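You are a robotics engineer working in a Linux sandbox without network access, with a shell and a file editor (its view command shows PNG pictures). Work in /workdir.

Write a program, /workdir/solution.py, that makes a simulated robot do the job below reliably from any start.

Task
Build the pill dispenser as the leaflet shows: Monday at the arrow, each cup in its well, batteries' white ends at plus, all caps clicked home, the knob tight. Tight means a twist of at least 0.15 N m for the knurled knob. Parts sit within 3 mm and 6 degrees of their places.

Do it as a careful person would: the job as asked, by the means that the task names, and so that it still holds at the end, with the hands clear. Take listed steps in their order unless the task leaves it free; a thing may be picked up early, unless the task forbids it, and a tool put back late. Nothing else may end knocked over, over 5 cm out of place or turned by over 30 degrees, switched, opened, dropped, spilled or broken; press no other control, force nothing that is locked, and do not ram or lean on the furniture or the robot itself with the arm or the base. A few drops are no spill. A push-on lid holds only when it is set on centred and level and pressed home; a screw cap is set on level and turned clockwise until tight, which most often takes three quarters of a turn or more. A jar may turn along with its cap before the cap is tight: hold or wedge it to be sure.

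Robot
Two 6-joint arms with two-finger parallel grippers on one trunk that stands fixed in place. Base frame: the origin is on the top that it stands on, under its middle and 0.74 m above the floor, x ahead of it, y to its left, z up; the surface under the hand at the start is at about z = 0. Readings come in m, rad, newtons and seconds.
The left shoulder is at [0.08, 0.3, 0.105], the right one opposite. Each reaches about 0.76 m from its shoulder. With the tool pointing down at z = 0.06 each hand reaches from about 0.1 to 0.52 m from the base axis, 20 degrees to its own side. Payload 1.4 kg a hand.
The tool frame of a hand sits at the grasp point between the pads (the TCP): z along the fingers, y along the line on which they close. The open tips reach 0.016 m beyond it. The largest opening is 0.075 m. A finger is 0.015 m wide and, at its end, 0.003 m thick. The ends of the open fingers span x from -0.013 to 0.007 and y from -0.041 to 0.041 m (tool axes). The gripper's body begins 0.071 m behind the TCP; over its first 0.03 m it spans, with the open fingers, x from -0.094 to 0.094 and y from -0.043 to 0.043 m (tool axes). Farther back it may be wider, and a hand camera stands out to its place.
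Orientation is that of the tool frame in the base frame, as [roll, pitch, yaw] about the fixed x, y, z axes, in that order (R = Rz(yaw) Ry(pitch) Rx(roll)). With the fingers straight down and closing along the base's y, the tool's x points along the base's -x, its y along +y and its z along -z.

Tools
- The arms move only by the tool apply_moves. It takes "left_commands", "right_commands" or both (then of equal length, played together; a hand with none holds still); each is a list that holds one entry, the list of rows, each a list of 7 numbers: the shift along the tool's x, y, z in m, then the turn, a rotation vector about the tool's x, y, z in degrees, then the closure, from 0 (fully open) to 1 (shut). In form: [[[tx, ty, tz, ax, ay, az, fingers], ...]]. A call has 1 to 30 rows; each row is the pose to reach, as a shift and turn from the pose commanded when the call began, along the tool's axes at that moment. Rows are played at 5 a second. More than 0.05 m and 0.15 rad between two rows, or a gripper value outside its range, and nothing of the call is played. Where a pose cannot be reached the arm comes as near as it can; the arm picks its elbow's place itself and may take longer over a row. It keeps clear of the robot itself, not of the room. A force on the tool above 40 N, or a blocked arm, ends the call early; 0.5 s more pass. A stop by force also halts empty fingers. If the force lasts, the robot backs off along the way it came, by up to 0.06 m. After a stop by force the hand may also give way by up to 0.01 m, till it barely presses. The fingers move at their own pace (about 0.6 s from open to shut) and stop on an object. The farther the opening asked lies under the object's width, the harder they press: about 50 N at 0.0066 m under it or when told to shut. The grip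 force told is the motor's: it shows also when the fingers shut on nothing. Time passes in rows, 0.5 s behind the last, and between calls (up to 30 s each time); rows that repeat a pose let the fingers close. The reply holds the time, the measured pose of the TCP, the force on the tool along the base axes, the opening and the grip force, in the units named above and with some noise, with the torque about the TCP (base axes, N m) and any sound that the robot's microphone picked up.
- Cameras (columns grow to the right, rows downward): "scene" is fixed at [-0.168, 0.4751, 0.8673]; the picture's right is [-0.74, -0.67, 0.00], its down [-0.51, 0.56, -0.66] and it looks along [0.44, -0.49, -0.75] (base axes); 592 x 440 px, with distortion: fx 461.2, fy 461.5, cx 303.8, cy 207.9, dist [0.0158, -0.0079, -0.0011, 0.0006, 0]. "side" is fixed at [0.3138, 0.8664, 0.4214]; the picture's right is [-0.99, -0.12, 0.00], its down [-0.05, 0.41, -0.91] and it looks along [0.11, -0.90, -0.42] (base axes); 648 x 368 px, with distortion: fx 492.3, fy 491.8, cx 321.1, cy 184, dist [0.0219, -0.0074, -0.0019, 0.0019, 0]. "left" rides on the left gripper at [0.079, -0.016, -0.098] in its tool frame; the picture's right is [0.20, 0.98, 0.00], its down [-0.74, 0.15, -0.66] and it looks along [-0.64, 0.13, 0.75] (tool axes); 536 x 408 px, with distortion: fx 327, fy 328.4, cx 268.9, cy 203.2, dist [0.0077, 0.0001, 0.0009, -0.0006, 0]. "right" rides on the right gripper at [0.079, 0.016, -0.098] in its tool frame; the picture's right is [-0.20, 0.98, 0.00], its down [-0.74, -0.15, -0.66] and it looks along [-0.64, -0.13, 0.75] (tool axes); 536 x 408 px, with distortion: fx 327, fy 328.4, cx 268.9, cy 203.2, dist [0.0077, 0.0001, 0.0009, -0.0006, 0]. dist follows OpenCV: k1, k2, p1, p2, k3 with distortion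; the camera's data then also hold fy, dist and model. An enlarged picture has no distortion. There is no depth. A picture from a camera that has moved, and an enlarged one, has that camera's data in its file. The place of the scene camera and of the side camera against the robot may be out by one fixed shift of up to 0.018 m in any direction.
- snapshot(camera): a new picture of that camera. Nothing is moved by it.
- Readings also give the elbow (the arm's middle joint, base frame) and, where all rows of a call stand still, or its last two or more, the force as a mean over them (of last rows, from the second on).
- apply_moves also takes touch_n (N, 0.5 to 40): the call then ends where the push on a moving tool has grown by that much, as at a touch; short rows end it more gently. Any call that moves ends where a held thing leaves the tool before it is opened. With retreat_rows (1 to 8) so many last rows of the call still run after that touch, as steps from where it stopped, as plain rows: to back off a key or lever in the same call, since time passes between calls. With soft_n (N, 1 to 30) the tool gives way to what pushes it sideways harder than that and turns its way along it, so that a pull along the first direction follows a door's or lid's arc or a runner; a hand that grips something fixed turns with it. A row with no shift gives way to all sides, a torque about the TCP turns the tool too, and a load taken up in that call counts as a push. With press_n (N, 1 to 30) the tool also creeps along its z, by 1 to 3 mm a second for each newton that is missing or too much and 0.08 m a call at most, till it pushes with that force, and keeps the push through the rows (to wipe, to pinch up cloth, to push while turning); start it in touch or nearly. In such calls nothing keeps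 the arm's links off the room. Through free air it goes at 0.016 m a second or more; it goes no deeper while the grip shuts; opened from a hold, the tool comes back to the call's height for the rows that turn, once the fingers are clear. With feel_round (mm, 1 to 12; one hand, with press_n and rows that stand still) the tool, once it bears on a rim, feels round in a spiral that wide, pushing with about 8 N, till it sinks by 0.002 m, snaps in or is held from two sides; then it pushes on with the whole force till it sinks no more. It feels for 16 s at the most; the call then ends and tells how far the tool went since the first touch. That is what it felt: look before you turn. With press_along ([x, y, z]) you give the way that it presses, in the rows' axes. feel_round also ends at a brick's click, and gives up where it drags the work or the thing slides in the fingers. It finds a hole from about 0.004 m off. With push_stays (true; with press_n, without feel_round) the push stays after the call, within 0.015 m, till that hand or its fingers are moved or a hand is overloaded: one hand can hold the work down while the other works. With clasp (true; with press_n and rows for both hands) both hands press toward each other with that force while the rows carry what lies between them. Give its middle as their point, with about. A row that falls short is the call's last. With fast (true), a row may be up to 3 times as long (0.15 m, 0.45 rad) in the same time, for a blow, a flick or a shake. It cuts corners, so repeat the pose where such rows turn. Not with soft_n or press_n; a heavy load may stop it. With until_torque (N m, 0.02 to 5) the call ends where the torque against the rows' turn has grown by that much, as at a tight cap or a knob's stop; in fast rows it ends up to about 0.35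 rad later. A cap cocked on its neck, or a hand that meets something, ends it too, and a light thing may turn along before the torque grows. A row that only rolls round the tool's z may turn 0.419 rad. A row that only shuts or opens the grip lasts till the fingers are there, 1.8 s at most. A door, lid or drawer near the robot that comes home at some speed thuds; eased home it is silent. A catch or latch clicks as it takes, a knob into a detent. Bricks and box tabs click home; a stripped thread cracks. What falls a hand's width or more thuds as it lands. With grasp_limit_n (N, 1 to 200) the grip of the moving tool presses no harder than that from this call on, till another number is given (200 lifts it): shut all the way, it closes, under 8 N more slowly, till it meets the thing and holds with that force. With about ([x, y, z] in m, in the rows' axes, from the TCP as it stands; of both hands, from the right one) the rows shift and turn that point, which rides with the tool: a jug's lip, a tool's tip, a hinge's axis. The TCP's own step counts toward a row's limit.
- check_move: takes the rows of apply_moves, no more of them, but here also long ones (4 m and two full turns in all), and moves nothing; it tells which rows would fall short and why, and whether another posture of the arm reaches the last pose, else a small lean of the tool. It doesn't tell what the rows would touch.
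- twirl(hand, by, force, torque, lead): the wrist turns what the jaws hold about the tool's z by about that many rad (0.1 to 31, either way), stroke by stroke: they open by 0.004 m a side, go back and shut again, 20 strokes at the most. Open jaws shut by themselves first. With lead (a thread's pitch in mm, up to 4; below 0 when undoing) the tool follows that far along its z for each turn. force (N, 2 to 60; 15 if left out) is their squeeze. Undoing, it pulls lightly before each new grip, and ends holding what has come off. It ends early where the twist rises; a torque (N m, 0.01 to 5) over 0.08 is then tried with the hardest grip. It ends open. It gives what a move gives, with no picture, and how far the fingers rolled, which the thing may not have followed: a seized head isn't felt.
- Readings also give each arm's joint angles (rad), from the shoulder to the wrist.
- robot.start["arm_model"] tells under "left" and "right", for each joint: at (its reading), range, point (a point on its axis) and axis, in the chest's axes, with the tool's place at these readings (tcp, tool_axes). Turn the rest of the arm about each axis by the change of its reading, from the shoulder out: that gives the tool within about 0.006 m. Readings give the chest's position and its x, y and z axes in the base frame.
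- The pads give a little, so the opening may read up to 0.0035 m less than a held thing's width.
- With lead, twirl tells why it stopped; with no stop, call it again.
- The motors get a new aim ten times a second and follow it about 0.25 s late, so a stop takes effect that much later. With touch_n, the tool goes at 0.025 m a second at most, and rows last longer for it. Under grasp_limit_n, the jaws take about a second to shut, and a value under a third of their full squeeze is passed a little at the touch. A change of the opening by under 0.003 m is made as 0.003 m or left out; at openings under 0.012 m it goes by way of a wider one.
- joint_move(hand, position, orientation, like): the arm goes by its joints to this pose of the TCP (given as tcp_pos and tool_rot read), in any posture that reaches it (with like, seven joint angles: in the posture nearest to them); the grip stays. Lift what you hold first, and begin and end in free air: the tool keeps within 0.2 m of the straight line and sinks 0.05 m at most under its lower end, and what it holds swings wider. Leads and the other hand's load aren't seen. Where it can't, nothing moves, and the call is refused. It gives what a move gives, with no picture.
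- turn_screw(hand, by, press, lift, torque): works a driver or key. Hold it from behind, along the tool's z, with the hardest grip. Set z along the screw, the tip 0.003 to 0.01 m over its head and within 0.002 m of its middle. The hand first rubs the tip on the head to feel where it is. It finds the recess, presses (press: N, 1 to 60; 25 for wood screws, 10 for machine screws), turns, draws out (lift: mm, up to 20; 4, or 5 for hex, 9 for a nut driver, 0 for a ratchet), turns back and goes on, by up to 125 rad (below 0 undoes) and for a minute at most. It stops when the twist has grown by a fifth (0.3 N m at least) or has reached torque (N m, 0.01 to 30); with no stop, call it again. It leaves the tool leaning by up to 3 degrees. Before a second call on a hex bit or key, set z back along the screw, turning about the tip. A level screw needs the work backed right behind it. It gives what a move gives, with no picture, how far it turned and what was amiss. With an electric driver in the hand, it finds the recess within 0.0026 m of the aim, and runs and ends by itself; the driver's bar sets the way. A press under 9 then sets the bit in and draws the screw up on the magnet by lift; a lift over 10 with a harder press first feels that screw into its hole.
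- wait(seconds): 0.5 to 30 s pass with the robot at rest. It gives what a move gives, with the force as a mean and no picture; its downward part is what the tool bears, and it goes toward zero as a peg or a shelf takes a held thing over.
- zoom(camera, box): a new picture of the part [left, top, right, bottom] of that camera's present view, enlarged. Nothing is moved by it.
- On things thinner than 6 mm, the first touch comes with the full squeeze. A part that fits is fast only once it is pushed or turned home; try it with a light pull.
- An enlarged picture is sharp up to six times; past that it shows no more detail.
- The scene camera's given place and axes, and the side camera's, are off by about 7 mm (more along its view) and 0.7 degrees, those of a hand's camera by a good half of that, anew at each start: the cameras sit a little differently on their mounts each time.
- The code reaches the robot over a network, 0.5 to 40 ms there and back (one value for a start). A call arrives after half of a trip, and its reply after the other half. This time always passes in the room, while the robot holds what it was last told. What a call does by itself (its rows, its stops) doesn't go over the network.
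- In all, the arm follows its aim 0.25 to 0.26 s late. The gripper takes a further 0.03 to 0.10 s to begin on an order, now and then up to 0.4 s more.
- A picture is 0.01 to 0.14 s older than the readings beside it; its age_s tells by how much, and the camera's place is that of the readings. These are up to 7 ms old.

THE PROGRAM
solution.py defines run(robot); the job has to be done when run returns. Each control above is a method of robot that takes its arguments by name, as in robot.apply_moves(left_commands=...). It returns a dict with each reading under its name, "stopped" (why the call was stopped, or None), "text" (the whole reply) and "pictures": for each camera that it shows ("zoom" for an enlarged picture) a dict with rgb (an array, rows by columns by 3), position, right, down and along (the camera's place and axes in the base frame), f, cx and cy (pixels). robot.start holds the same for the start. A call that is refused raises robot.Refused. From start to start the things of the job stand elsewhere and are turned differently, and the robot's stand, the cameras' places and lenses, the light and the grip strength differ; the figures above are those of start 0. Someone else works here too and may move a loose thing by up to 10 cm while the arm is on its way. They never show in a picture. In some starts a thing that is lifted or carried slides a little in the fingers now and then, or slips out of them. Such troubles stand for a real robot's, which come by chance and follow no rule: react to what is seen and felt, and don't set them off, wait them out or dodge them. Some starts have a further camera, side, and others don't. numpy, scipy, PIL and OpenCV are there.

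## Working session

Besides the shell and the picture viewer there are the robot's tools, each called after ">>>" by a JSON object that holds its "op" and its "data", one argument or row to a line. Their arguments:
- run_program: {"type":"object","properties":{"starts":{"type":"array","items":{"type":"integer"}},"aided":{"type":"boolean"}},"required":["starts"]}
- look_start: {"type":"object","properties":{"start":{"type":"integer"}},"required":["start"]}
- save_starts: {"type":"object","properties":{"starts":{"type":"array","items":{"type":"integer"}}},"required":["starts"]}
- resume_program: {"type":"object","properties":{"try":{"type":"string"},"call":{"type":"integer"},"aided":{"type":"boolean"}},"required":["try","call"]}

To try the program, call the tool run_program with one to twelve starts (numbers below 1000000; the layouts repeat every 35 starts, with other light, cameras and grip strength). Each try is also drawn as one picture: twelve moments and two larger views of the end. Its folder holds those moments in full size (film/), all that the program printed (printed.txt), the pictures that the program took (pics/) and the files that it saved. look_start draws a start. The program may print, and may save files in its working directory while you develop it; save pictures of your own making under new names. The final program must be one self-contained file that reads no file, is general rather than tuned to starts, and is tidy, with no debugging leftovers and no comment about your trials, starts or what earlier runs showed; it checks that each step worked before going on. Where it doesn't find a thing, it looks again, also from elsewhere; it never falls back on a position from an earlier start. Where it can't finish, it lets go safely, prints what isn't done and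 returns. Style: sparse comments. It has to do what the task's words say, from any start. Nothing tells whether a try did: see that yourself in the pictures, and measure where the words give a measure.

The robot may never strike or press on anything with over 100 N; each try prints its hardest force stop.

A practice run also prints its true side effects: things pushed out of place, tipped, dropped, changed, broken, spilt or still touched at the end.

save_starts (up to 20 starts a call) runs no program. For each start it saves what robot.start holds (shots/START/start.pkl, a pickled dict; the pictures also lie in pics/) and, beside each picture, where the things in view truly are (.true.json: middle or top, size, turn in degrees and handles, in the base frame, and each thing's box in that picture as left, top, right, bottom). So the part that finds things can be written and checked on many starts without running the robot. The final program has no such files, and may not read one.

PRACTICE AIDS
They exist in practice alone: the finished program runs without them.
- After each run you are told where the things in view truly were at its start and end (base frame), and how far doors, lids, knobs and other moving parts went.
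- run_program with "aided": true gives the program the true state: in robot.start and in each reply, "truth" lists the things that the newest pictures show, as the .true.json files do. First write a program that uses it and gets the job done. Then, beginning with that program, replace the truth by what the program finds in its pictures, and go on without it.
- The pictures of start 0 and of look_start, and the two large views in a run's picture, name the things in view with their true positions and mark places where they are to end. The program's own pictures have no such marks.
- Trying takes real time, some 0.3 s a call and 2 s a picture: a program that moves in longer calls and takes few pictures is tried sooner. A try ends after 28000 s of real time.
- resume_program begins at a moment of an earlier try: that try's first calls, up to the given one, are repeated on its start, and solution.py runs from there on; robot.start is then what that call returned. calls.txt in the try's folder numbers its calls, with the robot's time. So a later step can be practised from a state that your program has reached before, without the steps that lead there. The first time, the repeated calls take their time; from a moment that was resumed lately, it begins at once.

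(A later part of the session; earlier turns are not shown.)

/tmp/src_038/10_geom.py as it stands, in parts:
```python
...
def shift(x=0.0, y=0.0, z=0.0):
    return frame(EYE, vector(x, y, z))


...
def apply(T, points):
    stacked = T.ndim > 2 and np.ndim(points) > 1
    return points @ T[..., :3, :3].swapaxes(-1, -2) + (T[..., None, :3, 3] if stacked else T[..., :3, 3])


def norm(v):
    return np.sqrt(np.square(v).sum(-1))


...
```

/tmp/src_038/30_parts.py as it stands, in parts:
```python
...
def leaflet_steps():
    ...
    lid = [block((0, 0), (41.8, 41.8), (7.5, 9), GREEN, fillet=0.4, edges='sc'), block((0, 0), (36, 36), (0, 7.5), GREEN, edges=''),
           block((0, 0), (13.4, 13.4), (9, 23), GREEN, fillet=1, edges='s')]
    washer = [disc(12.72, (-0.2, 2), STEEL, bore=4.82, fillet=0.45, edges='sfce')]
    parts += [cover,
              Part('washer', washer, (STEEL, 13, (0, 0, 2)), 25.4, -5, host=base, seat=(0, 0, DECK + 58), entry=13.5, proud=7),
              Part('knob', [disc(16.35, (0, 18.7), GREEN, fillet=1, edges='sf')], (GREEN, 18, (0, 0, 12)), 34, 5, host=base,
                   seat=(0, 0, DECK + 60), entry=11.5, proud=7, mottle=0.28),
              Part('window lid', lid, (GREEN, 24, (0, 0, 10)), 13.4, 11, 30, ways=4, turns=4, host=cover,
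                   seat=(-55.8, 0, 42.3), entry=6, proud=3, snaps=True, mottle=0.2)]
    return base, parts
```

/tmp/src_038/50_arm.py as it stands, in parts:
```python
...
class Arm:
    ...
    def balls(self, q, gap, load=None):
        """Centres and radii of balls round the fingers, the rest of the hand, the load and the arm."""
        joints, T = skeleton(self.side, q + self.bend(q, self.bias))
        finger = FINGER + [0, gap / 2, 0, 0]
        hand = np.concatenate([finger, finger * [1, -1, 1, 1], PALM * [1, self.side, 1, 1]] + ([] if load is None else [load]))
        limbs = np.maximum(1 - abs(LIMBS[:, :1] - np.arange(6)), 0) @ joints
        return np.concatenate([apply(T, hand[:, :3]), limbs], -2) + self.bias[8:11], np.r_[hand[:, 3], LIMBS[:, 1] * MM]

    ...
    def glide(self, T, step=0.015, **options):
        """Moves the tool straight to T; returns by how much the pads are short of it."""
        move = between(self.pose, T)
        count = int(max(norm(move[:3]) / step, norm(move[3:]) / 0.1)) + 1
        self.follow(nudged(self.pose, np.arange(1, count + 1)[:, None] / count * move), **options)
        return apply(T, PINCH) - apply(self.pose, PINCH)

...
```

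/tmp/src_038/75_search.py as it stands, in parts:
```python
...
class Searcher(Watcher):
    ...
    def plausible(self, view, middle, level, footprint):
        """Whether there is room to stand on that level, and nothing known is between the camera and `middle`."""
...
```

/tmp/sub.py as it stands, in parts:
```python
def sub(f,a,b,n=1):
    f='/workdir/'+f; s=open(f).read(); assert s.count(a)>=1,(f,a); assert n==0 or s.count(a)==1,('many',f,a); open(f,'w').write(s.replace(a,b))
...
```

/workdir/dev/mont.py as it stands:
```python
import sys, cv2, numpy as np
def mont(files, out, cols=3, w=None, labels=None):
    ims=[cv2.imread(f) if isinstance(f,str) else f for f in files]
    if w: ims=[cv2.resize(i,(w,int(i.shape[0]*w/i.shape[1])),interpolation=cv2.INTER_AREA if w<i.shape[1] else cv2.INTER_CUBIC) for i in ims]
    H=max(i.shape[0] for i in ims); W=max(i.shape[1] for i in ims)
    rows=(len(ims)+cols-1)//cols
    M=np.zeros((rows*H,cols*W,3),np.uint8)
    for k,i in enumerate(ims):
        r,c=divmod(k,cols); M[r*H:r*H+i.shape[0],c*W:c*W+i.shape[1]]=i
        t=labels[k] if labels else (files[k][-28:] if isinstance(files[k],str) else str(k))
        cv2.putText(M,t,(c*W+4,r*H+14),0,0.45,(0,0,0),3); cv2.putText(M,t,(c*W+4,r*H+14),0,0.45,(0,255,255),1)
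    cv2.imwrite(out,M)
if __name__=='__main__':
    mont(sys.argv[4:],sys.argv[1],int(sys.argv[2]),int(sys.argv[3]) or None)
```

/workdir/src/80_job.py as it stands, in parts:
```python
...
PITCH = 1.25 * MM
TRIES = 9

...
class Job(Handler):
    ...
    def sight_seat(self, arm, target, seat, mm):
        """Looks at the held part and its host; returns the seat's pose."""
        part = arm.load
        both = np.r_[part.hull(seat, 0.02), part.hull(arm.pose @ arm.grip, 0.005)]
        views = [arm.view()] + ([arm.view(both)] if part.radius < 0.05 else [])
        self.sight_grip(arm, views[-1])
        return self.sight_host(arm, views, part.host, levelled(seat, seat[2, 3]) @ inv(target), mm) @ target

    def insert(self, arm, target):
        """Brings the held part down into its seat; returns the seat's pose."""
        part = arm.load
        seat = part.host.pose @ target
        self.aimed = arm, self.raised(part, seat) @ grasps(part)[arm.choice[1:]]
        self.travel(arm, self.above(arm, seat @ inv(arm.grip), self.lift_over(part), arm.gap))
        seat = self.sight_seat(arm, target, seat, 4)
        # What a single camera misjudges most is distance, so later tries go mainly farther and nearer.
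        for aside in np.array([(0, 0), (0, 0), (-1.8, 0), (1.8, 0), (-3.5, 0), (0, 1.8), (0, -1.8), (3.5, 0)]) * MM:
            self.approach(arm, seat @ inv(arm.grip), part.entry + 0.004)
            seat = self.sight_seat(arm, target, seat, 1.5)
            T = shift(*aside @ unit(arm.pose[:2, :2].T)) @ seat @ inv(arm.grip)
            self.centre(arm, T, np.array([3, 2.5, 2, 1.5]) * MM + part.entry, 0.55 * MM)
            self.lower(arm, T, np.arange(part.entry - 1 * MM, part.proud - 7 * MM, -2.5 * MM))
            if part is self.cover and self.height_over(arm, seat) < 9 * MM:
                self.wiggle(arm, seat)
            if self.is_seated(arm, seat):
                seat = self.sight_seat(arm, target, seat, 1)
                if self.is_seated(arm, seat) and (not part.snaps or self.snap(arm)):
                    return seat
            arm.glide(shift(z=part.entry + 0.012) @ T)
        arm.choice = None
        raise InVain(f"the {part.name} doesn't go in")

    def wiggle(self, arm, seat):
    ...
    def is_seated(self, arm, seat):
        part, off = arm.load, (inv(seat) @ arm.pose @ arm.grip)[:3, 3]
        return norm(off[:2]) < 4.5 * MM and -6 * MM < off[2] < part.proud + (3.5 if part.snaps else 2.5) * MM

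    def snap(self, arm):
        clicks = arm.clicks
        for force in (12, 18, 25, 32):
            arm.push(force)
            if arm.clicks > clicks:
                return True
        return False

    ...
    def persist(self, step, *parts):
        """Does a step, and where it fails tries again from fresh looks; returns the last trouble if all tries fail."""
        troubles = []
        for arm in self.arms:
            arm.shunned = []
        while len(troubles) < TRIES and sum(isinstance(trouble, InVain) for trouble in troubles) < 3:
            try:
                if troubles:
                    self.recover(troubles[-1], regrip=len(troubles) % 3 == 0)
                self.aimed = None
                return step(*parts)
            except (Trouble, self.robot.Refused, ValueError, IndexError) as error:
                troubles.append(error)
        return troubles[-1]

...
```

```bash
cd /workdir/runs/038_start125; python /workdir/dev/mont.py /workdir/v/a.png 3 530 fit_214a_battery.jpg fit_223a_battery.jpg fit_237a_battery.jpg fit_257a_battery.jpg fit_280a_battery.jpg fit_618a_held.jpg; grep -v "check_move" log.txt | cut -c1-170 | awk '/^  618/{p=1} p{print; n++} n>28{exit}'; grep -n -B8 -A8 "out of reach\|get to its place\|cup wheel is not" log.txt | grep -v "check_move\|loose" | cut -c1-170
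```

```text
  618 grip 0.09 n 165 [ -0.3  -0.2   0.0 | -0.0 -0.1  -0.1] gap 56.0
  618 grip loose 0.69 n 174 [ -0.5  -0.2   9.3 |  0.1 -4.7  -0.1] gap 56.0
  618 refit base 0.78 n 421 [ -2.5  -1.5   0.2 | -0.1  0.3  -0.4]
    seen rel [  0.8  -0.3  67.5 | -4.7 -0.6   0.9] 
  628 lower True to 20.0 [  1.1  -1.3  20.0 | -0.0 -0.2  -0.0] [0.4 0.3 0.8]
  630 grip 0.79 n 155 [ -0.0  -0.1  -0.1 |  0.2 -0.2  -0.0] gap 56.0
  630 grip loose 0.79 n 155 [ -0.0  -0.1  -0.2 |  0.2 -0.2  -0.0] gap 56.0
  630 refit base 0.80 n 270 [  1.2   0.6  -0.9 |  0.0  0.2   0.2]
    seen rel [  0.1  -1.9  20.8 | -0.4  0.0  -0.1] 
  652 lower True to -2.5 [  0.4   0.8   0.5 | -0.0 -0.1   0.1] [ 1.2 -2.3  4.3]
  654 grip 0.70 n 165 [ -0.1   0.0  -0.0 |  0.1 -0.1  -0.0] gap 56.0
  654 grip loose 0.71 n 164 [ -0.1  -0.0  -0.0 |  0.1 -0.2  -0.0] gap 56.0
  654 refit base 0.80 n 245 [  0.6   0.3  -0.6 | -0.0  0.2   0.3]
    seen rel [ -0.1   0.6   1.1 | -0.1  0.1  -0.2] 
  push 12 [ -1.1  -0.3   0.3 |  0.0 -0.0  -0.2]
   [660 apply_moves] heard: snap
  push 18 [ -0.5  -0.6  -1.5 | -0.2 -0.2  -0.1]
  done 
== state 3 call 667 t 594
## cup wheel left tilt 28 shunned 0 final True call 669 t 594 real 1409 cpu 164
  673 refit cup wheel 0.78 n 456 [ -3.2   2.0  -2.3 |  0.0  0.5   0.0]
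  683 lower True to 20.0 [ -1.0   0.2  19.9 |  0.1  0.1   0.0] [0.5 0.4 2.1]
  684 refit cup wheel 0.78 n 669 [  0.2  -1.1   0.1 | -0.1  0.7  -0.0]
  692 lower True to 1.5 [ -0.2   0.6   1.9 | -0.1 -0.0   0.0] [-0.5 -0.3  0.3]
  698 refit cup wheel 0.76 n 697 [  0.1  -0.9   0.3 |  0.1  0.7  -0.0]
  took: gap 29.2 grip vs plan [  2.0  -0.2   1.9 | -0.6  0.1   0.4]
   [700 apply_moves] stopped in row 5 (left hand): the held thing left the tool; the commanded pose is now the measured one
!! Lost('the cup wheel is not where it was') persist>fit_in>set_in>fetch>rise>glide>follow>follow>play call 700
  catch up left 0.70 [  0.3   0.8  -0.2 |  0.3 -0.2  -0.0]
179-## cup wheel left tilt 28 shunned 0 final True call 669 t 594 real 1409 cpu 164
180-  673 refit cup wheel 0.78 n 456 [ -3.2   2.0  -2.3 |  0.0  0.5   0.0]
181-  683 lower True to 20.0 [ -1.0   0.2  19.9 |  0.1  0.1   0.0] [0.5 0.4 2.1]
182-  684 refit cup wheel 0.78 n 669 [  0.2  -1.1   0.1 | -0.1  0.7  -0.0]
183-  692 lower True to 1.5 [ -0.2   0.6   1.9 | -0.1 -0.0   0.0] [-0.5 -0.3  0.3]
184-  698 refit cup wheel 0.76 n 697 [  0.1  -0.9   0.3 |  0.1  0.7  -0.0]
185-  took: gap 29.2 grip vs plan [  2.0  -0.2   1.9 | -0.6  0.1   0.4]
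186-   [700 apply_moves] stopped in row 5 (left hand): the held thing left the tool; the commanded pose is now the measured one
187:!! Lost('the cup wheel is not where it was') persist>fit_in>set_in>fetch>rise>glide>follow>follow>play call 700
188-  catch up left 0.70 [  0.3   0.8  -0.2 |  0.3 -0.2  -0.0]
189-  found cup wheel [0.41 0.2 ] call 704
190-## cup wheel left tilt 28 shunned 0 final True call 706 t 617 real 1444 cpu 166
191-  catch up left 0.45 [ -1.5  -0.6   1.0 | -0.2  0.3  -0.3]
192-  710 refit cup wheel 0.77 n 444 [  0.6  -0.5  -2.1 |  0.0  0.5  -0.5]
193-  720 lower True to 20.0 [  1.1  -0.4  20.0 | -0.1  0.0   0.1] [ 0.7 -0.1  1.8]
194-  721 refit cup wheel 0.78 n 680 [  0.6  -0.2  -0.1 | -0.1  0.7   0.2]
195-  729 lower True to 1.5 [  0.1   0.6  -0.3 |  0.3  0.1  -0.0] [ 2.2 -2.1  1.1]
--
327-  1121 refit Saturday cup 0.73 n 206 [ -0.3   0.1  -0.2 | -0.2  0.3  -0.0]
328-  1127 lower True to 1.5 [ -0.4   0.5   1.2 | -0.1  0.0  -0.1] [-3.1 -1.7  0.8]
329-  1133 refit Saturday cup 0.70 n 142 [  0.2  -0.9   0.7 | -0.3  0.2   0.0]
330-  took: gap 29.2 grip vs plan [  0.0   0.2   0.5 |  0.2 -0.1   0.1]
331-  1140 grip 0.50 n 90 [  0.6   0.1   0.5 | -0.0  0.1   0.0] gap 28.8
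333-  1140 refit cup wheel 0.78 n 438 [  0.0   0.6   0.8 |  0.0  0.1   0.2]
334-    seen rel [ -1.0  -0.2  68.5 | -3.5  0.1  -0.8] 
335:!! NoWay('out of reach') persist>fit_in>set_in>insert>approach>lower>glide>follow>follow call 1140
336-## Saturday cup right tilt 20 shunned 1 final True call 1145 t 832 real 1855 cpu 179
337-  1150 grip 0.14 n 90 [  0.0   0.1  -0.0 | -0.0  0.0   0.0] gap 28.8
339-  1150 refit cup wheel 0.73 n 606 [  1.9  -0.3  -0.0 |  0.2  0.1   0.3]
340-    seen rel [ -1.8   1.4  36.1 | -2.0 -0.1  -0.2] 
341-  1158 lower True to 13.0 [  0.9  -1.0  10.4 | -0.2  0.1  -0.1] [6.4 6.9 1.9]
342-  1160 grip 0.50 n 118 [  0.0   0.0  -0.0 | -0.0  0.0   0.0] gap 28.8
--
379-  stays True
380-  done 
381-== state 10 call 1269 t 891
382-## Thursday cup right tilt 20 shunned 0 final True call 1274 t 896 real 1975 cpu 183
383-  1278 refit Thursday cup 0.55 n 161 [  0.0   2.0  -0.8 |  0.1  0.1  -0.0]
384-  1286 lower True to 20.0 [ -0.1  -0.1  21.0 |  0.1  0.0   0.1] [ 3.  -0.3  1. ]
385-  1287 refit Thursday cup 0.47 n 207 [  0.4  -0.2   0.3 |  0.2  0.2  -0.0]
386-  1295 lower True to 1.5 [  0.2  -0.9   1.9 | -0.1  0.0  -0.1] [-0.4 -0.4  1.5]
387:!! Trouble("the hand doesn't get to its place") persist>fit_in>set_in>fetch>grasp>centre call 1301
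388-## Thursday cup right tilt 20 shunned 1 final True call 1307 t 912 real 1998 cpu 183
389-  1311 refit Thursday cup 0.72 n 170 [  0.9  -0.7  -0.7 | -0.0  0.1   0.0]
390-  1319 lower True to 20.0 [ -0.4   0.9  20.7 |  0.0  0.1  -0.1] [-0.5 -0.9  1.8]
391-  1320 refit Thursday cup 0.68 n 206 [  0.0  -0.0  -0.2 | -0.1  0.1   0.0]
392-  1328 lower True to 1.5 [  0.6   0.7   1.4 | -0.1 -0.4  -0.3] [0.3 0.2 1.5]
393-  1338 refit Thursday cup 0.56 n 135 [  0.8  -0.2   0.4 | -0.1  0.1   0.0]
394-  took: gap 29.2 grip vs plan [ -1.3   0.6  -1.3 | -0.6  0.1   0.3]
395-  catch up right 0.10 [  3.0   1.6   2.7 |  0.2 -0.7  -0.2]
```

View /workdir/v/a.png

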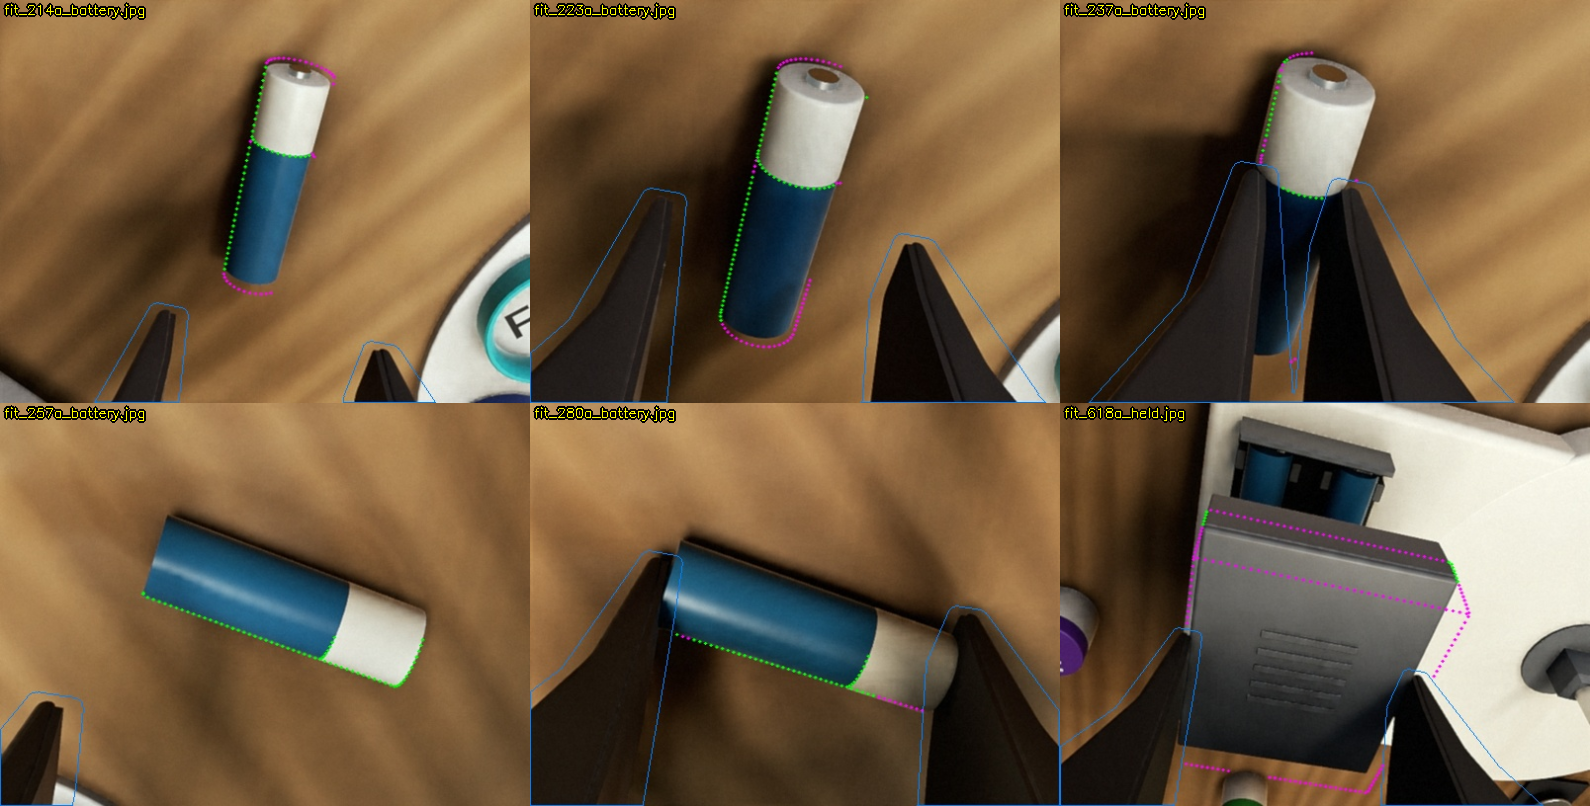

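```bash
cd /workdir; cat src/75_search.py
```

```text
SURE, LIKELY = 0.5, 0.33


class Searcher(Watcher):
    """Finds things whose place is not known."""

    def __init__(self, robot):
        super().__init__(robot)
        self.lost = set()
        self.fixed_cameras = {camera: picture['rgb'].shape[1::-1] for camera, picture in robot.start['pictures'].items()
                              if camera in ('scene', 'side')}

    def overview(self, camera):
        """A picture from a fixed camera."""
        reply = self.robot.zoom(camera=camera, box=[0, 0, *self.fixed_cameras[camera]])
        return self.without_arms(View(reply['pictures']['zoom']))

    def find_bench(self, view):
        """Places the bench by its leaflet, with slack for the fixed camera's error."""
        poses = flat(*np.meshgrid([0.42, 0.52, 0.62], np.arange(-0.5, 0.51, 0.1))).reshape(-1, 4, 4)
        fits = [Fit([view], LEAFLET, T, leeway(T, T, [30, 30, 0.2], [0.1, 0.1, 3]) + leeway(T, view.T, [5] * 3, [0.5] * 3),
                    reach=10) for _, T in slide(view, LEAFLET, poses, 0.08, keep=6)]
        best = max(fits, key=lambda fit: fit.score * np.sqrt(fit.count), default=None)
        if best is not None and best.score > 0.45:
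            self.bench = levelled(best.T)
            self.room = MOUNTINGS + [solid for slack in ((0, 0), (-0.035, -0.03), (-0.035, 0.03))
                                     for solid in placed(BENCH, self.bench @ shift(*slack))]

    def refit_bench(self, views):
        views = [view for view in views if len(Edges(view, LEAFLET, self.bench)) > 25]
        doubt, T = leeway(self.bench, self.bench, [20, 20, 0.5], [0.05, 0.05, 2]), self.bench
        for reach in (24, 16, 8):
            fit = Fit(views, LEAFLET, self.bench, doubt, reach=reach, start=T)
            T = fit.T
        if fit.score > 0.35:
            self.bench = levelled(T)
            self.room = MOUNTINGS + placed(BENCH, self.bench)

    def table(self):
        """Points of the table on which parts may lie, and how likely each is to hold one."""
        grid = vector(*np.meshgrid(np.arange(-0.53, 0.15, 0.03), np.arange(-0.52, 0.57, 0.03)), 0.015).reshape(-1, 3)
        cells = apply(self.bench, grid)
        inner = (abs(grid[:, :2] - [-0.2, 0.02]) < [0.26, 0.47]).all(1)
        free = distance_to(MOUNTINGS + placed(BENCH, self.bench), cells, 0.01) > 0
        return cells[free], np.where(inner, 1.0, 0.25)[free]

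    def shown(self, view, cells):
        """Which cells a view shows well."""
        sight_lines = cells + np.linspace(0.05, 0.6, 12)[:, None, None] * (view.eye - cells)
        free = distance_to(MOUNTINGS + placed(LEAFLET, self.bench), sight_lines, 0.02).min(0) > 0.005
        return free & self.in_sight(view, apply(inv(view.T), cells), view.eye - cells) & view.shows(view.pixel(cells), 0)

    @staticmethod
    def in_sight(lens, local, away):
        share = (lens.f * local[..., :2] / np.maximum(local[..., 2:], 1e-3) + lens.centre) / lens.size
        beside_fingers = abs(share[..., 0] - 0.5) > 0.9 * (share[..., 1] - 0.25)
        return (abs(share - 0.5) < 0.44).all(-1) & beside_fingers & (norm(away) < 0.55) & (unit(away)[..., 2] > 0.5)

    def sweep(self, cells, weights):
        """Yields views from the free hands, each time of the weightiest cells that have not been seen yet."""
        closeness = np.exp(-(norm(cells[:, None] - cells) / 0.12) ** 2)
        arm = None
        while weights.sum() > 1:
            aim = (closeness @ weights * (weights > 0)).argmax()
            options = []
            for seer in (seer for seer in self.arms if seer.load is None):
                T, cost = self.viewpoints(seer, cells[aim], (0.25, 0.32, 0.4, 0.5), (-30, -15, 0, 15), (-20, 0, 20))
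                if len(T):
                    camera = T @ seer.mount()
                    seen = self.in_sight(Camera(seer.lens, np.eye(4)), apply(inv(camera), cells), camera[:, None, :3, 3] - cells)
                    cost = 0.3 * cost - seen @ weights / (closeness[aim] @ weights) + 0.15 * self.random.random(len(T))
                    options.append((cost.min() + 0.4 * (seer is not arm), seer, T[cost.argmin()]))
            weights = weights * (1 - 0.7 * closeness[aim])
            if options:
                _, arm, T = min(options, key=lambda option: option[0])
                try:
                    self.give_way(arm)
                    self.travel(arm, T, 0.004)
                except NoWay:
                    continue
                view = self.without_arms(arm.view())
                weights = weights * ~self.shown(view, cells)
                yield view

    def examine(self, view, part, point):
        """Tries the part with its patch at that point; returns how well it fits, and its pose."""
        _, radius, middle = part.patch
        count = int(min(1500 * part.radius, 35) / part.turns) + 1 if part.turns else 1
        poses = flat(*point[:2], np.arange(count) / count * 2 * np.pi / max(part.turns, 1), point[2]) @ shift(*-middle)
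        solids, around, finds = self.whole(part), self.things([part]), [(0.0, None)]
        for vote, T in slide(view, solids, poses, 0.65 * radius, around, 2):
            if vote < 0.15:
                continue
            if part is self.base:
                fit = self.loose_fit(view, solids, T, around)
            else:
                doubt = leeway(T, T, [8, 8, 0.2], [0.1, 0.1, 6 * bool(part.turns) + 0.01])
                fit = Fit([view], solids, T, doubt + leeway(T, view.T, [1] * 3, [0.3] * 3), around, 6)
            shown = view.shows(view.pixel(apply(fit.T, part.corners))).mean() / (0.6 if part is self.base else 0.85)
            finds.append((fit.score * min(shown, 1) * colour_match(view, part, fit.T), levelled(fit.T, T[2, 3])))
        return max(finds, key=lambda find: find[0])

    def plausible(self, view, middle, level, footprint):
        """Whether there is room to stand on that level, and nothing known is between the camera and `middle`."""
        solids = MOUNTINGS + placed(BENCH, self.bench) + self.things()
        sight_line = middle + np.linspace(0.003, 0.3, 100)[:, None] * unit(view.eye - middle)
        free = distance_to(solids, np.r_[vector(*footprint.T[:2], level + 2 * MM), sight_line], 0.01).min() > 0
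        if level > MM:
            return free and distance_to(solids, vector(*middle[:2], level - MM), 0.01) < 0
        return free and (abs(apply(inv(self.bench), middle)[:2] - [-0.2, 0.02]) < [0.38, 0.62]).all()

    def allot(self, finds, parts):
        """Shares the sites of the finds out among the parts so that they fit best in all; returns the least score."""
        sites, best = [], {}
        for score, name, T, view in sorted(finds, key=lambda find: -find[0]):
            part = next((part for part in parts if part.name == name), None)
            if part and self.plausible(view, apply(T, part.patch[2]), T[2, 3], apply(T, 0.7 * part.balls[:, :3])):
                near = [k for k, site in enumerate(sites) if norm(site - T[:2, 3]) < 0.028]
                sites += [] if near else [T[:2, 3]]
                best.setdefault((near[0] if near else len(sites) - 1, name), (score, T))
        table = np.array([[best.get((k, part.name), [0])[0] for k in range(len(sites) + len(parts))] for part in parts])
        rows, columns = linear_sum_assignment(table, maximize=True)
        for part, k in zip(parts, columns):
            part.place = best.get((k, part.name), (0, None))[1]
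        return table[rows, columns].min()

    def spot(self, views, parts, levels=(0.0,)):
        """Looks for these parts in one view after the other, and returns the views; those not found get no place."""
        groups = [[part for part in parts if (part.radius > 0.06) == large] for large in (True, False)]
        finds, used = [], []
        for view in views:
            least = 1
            used.append(view)
            for part in parts:
                part.place = None
            for group in filter(None, groups):
                for part, level in itertools.product({part.name: part for part in group}.values(), levels):
                    settled = [apply(T, part.patch[2]) for score, name, T, _ in finds if name == part.name and score > 0.65]
                    points = [p for p in patches(view, part.patch, level) if self.plausible(view, p, level, p[None])
                              and all(norm(p - earlier) > 1.2 * part.patch[1] for earlier in settled)]
                    for point in points[:3] if part.radius < 0.06 or not settled else []:
                        score, T = self.examine(view, part, point)
                        finds += [(score, part.name, T, view)] * int(score > LIKELY)
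                least = min(least, self.allot(finds, group))
            if least > SURE:
                break
        return used

    def find(self, part):
        """Looks for one part round its last place, also on top of wide things; failing that, for all loose parts."""
        cells, weights = self.table()
        near = 0 if part.place is None else norm(cells[:, :2] - part.place[:2, 3]) < 0.12 + part.radius / 2
        tops = {round(s.T[2, 3] + s.z[1], 3) for s in self.things([part]) if s.reach > 0.04 + part.radius and not s.bore}
        overviews = map(self.overview, self.fixed_cameras if part is self.base else ())
        self.spot(itertools.chain(overviews, self.sweep(cells, 0.1 * weights + near)), [part], {0.0, STAND} | tops)
        if part.place is None and part is not self.base:
            self.spot(self.sweep(cells, weights), self.loose_parts())
        if part.place is None:
            raise InVain(f'the {part.name} is not to be found')

    def locate(self, part):
        """Finds a part again if it was missed."""
        if part in self.lost or part.place is None:
            self.find(part)
            self.lost.discard(part)
            if part is self.base:
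                self.inspect(part)

    def loose_parts(self):
        return [part.carrier or part for part in self.parts if not part.home and not self.holder(part)]

    def survey(self):
        """Finds the bench and the base, learns the arms' errors there, and finds the parts."""
        for camera in [*self.fixed_cameras] * 2:
            if self.bench is None:
                self.find_bench(self.overview(camera))
            for arm in self.arms:
                self.rest(arm)
        if self.bench is None:
            raise Trouble('the leaflet is not to be found')
        self.find(self.base)
        album = []
        for arm in self.arms:
            album += self.calibrate(arm, self.base)
            for view in album:
                view.T = view.arm.pose_at(view.q) @ view.arm.mount()
            self.refit_bench(album)
        cells, weights = self.table()
        for view in album:
            weights = weights * (1 - 0.7 * self.shown(view, cells))
        self.refit_bench(self.spot(itertools.chain(album, self.sweep(cells, weights)), self.loose_parts()))
```

```bash
cd /workdir; python - <<'EOF'
exec(open('/workdir/dev/sub.py').read())
sub('src/75_search.py',"""            if part and self.plausible(view, apply(T, part.patch[2]), T[2, 3], apply(T, 0.7 * part.balls[:, :3])):
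""","""            if any(twin.name == name and twin.pose is not None and norm((twin.pose - T)[:2, 3]) < 0.025 for twin in self.parts):
                continue
            if part and self.plausible(view, apply(T, part.patch[2]), T[2, 3], apply(T, 0.7 * part.balls[:, :3])):
""")
sub('src/30_parts.py',"seat=(-55.8, 0, 42.3), entry=6, proud=3, snaps=True","seat=(-55.8, 0, 42.3), entry=6, snaps=True")
sub('src/80_job.py',"TRIES = 9","TRIES = 14")
sub('src/80_job.py',"for trouble in troubles) < 3:","for trouble in troubles) < 4:")
sub('src/80_job.py',"""        seat = self.sight_seat(arm, target, seat, 4)
""","""        seat, clicks, pushes = self.sight_seat(arm, target, seat, 4), arm.clicks, 0
""")
sub('src/80_job.py',"""                if self.is_seated(arm, seat) and (not part.snaps or self.snap(arm)):
                    return seat
            arm.glide(shift(z=part.entry + 0.012) @ T)
""","""            if self.is_seated(arm, seat):
                if not part.snaps or self.snap(arm, clicks):
                    return seat
                pushes += 1
            arm.glide(shift(z=part.entry + 0.012) @ T)
            if pushes == 3:
                break
""")
sub('src/80_job.py',"""    def snap(self, arm):
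        clicks = arm.clicks
""","""    @staticmethod
    def snap(arm, clicks):
        \"\"\"Pushes ever harder till the arm has heard more than so many clicks.\"\"\"
""")
EOF
sed -n '/def insert/,/def shows_at/p' src/80_job.py; dev/build.sh truthmap hooks trace x9
```

```text
    def insert(self, arm, target):
        """Brings the held part down into its seat; returns the seat's pose."""
        part = arm.load
        seat = part.host.pose @ target
        self.aimed = arm, self.raised(part, seat) @ grasps(part)[arm.choice[1:]]
        self.travel(arm, self.above(arm, seat @ inv(arm.grip), self.lift_over(part), arm.gap))
        seat, clicks, pushes = self.sight_seat(arm, target, seat, 4), arm.clicks, 0
        # What a single camera misjudges most is distance, so later tries go mainly farther and nearer.
        for aside in np.array([(0, 0), (0, 0), (-1.8, 0), (1.8, 0), (-3.5, 0), (0, 1.8), (0, -1.8), (3.5, 0)]) * MM:
            self.approach(arm, seat @ inv(arm.grip), part.entry + 0.004)
            seat = self.sight_seat(arm, target, seat, 1.5)
            T = shift(*aside @ unit(arm.pose[:2, :2].T)) @ seat @ inv(arm.grip)
            self.centre(arm, T, np.array([3, 2.5, 2, 1.5]) * MM + part.entry, 0.55 * MM)
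            self.lower(arm, T, np.arange(part.entry - 1 * MM, part.proud - 7 * MM, -2.5 * MM))
            if part is self.cover and self.height_over(arm, seat) < 9 * MM:
                self.wiggle(arm, seat)
            if self.is_seated(arm, seat):
                seat = self.sight_seat(arm, target, seat, 1)
            if self.is_seated(arm, seat):
                if not part.snaps or self.snap(arm, clicks):
                    return seat
                pushes += 1
            arm.glide(shift(z=part.entry + 0.012) @ T)
            if pushes == 3:
                break
        arm.choice = None
        raise InVain(f"the {part.name} doesn't go in")

    def wiggle(self, arm, seat):
        """Turns the held part to and fro under a light push, so that its tab drops between the keys."""
        for turns in ((0, 4), (4, -4), (-4, 0)):
            height = self.height_over(arm, seat) - 1 * MM
            arm.follow(seat @ flat(0, 0, np.linspace(*turns, 9) * DEG, height) @ inv(arm.grip), force=4)

    @staticmethod
    def height_over(arm, seat):
        return (inv(seat) @ arm.pose @ arm.grip)[2, 3]

    def is_seated(self, arm, seat):
        part, off = arm.load, (inv(seat) @ arm.pose @ arm.grip)[:3, 3]
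        return norm(off[:2]) < 4.5 * MM and -6 * MM < off[2] < part.proud + (3.5 if part.snaps else 2.5) * MM

    @staticmethod
    def snap(arm, clicks):
        """Pushes ever harder till the arm has heard more than so many clicks."""
        for force in (12, 18, 25, 32):
            arm.push(force)
            if arm.clicks > clicks:
                return True
        return False

    def shows_at(self, arm, view, part, pose, least):
```

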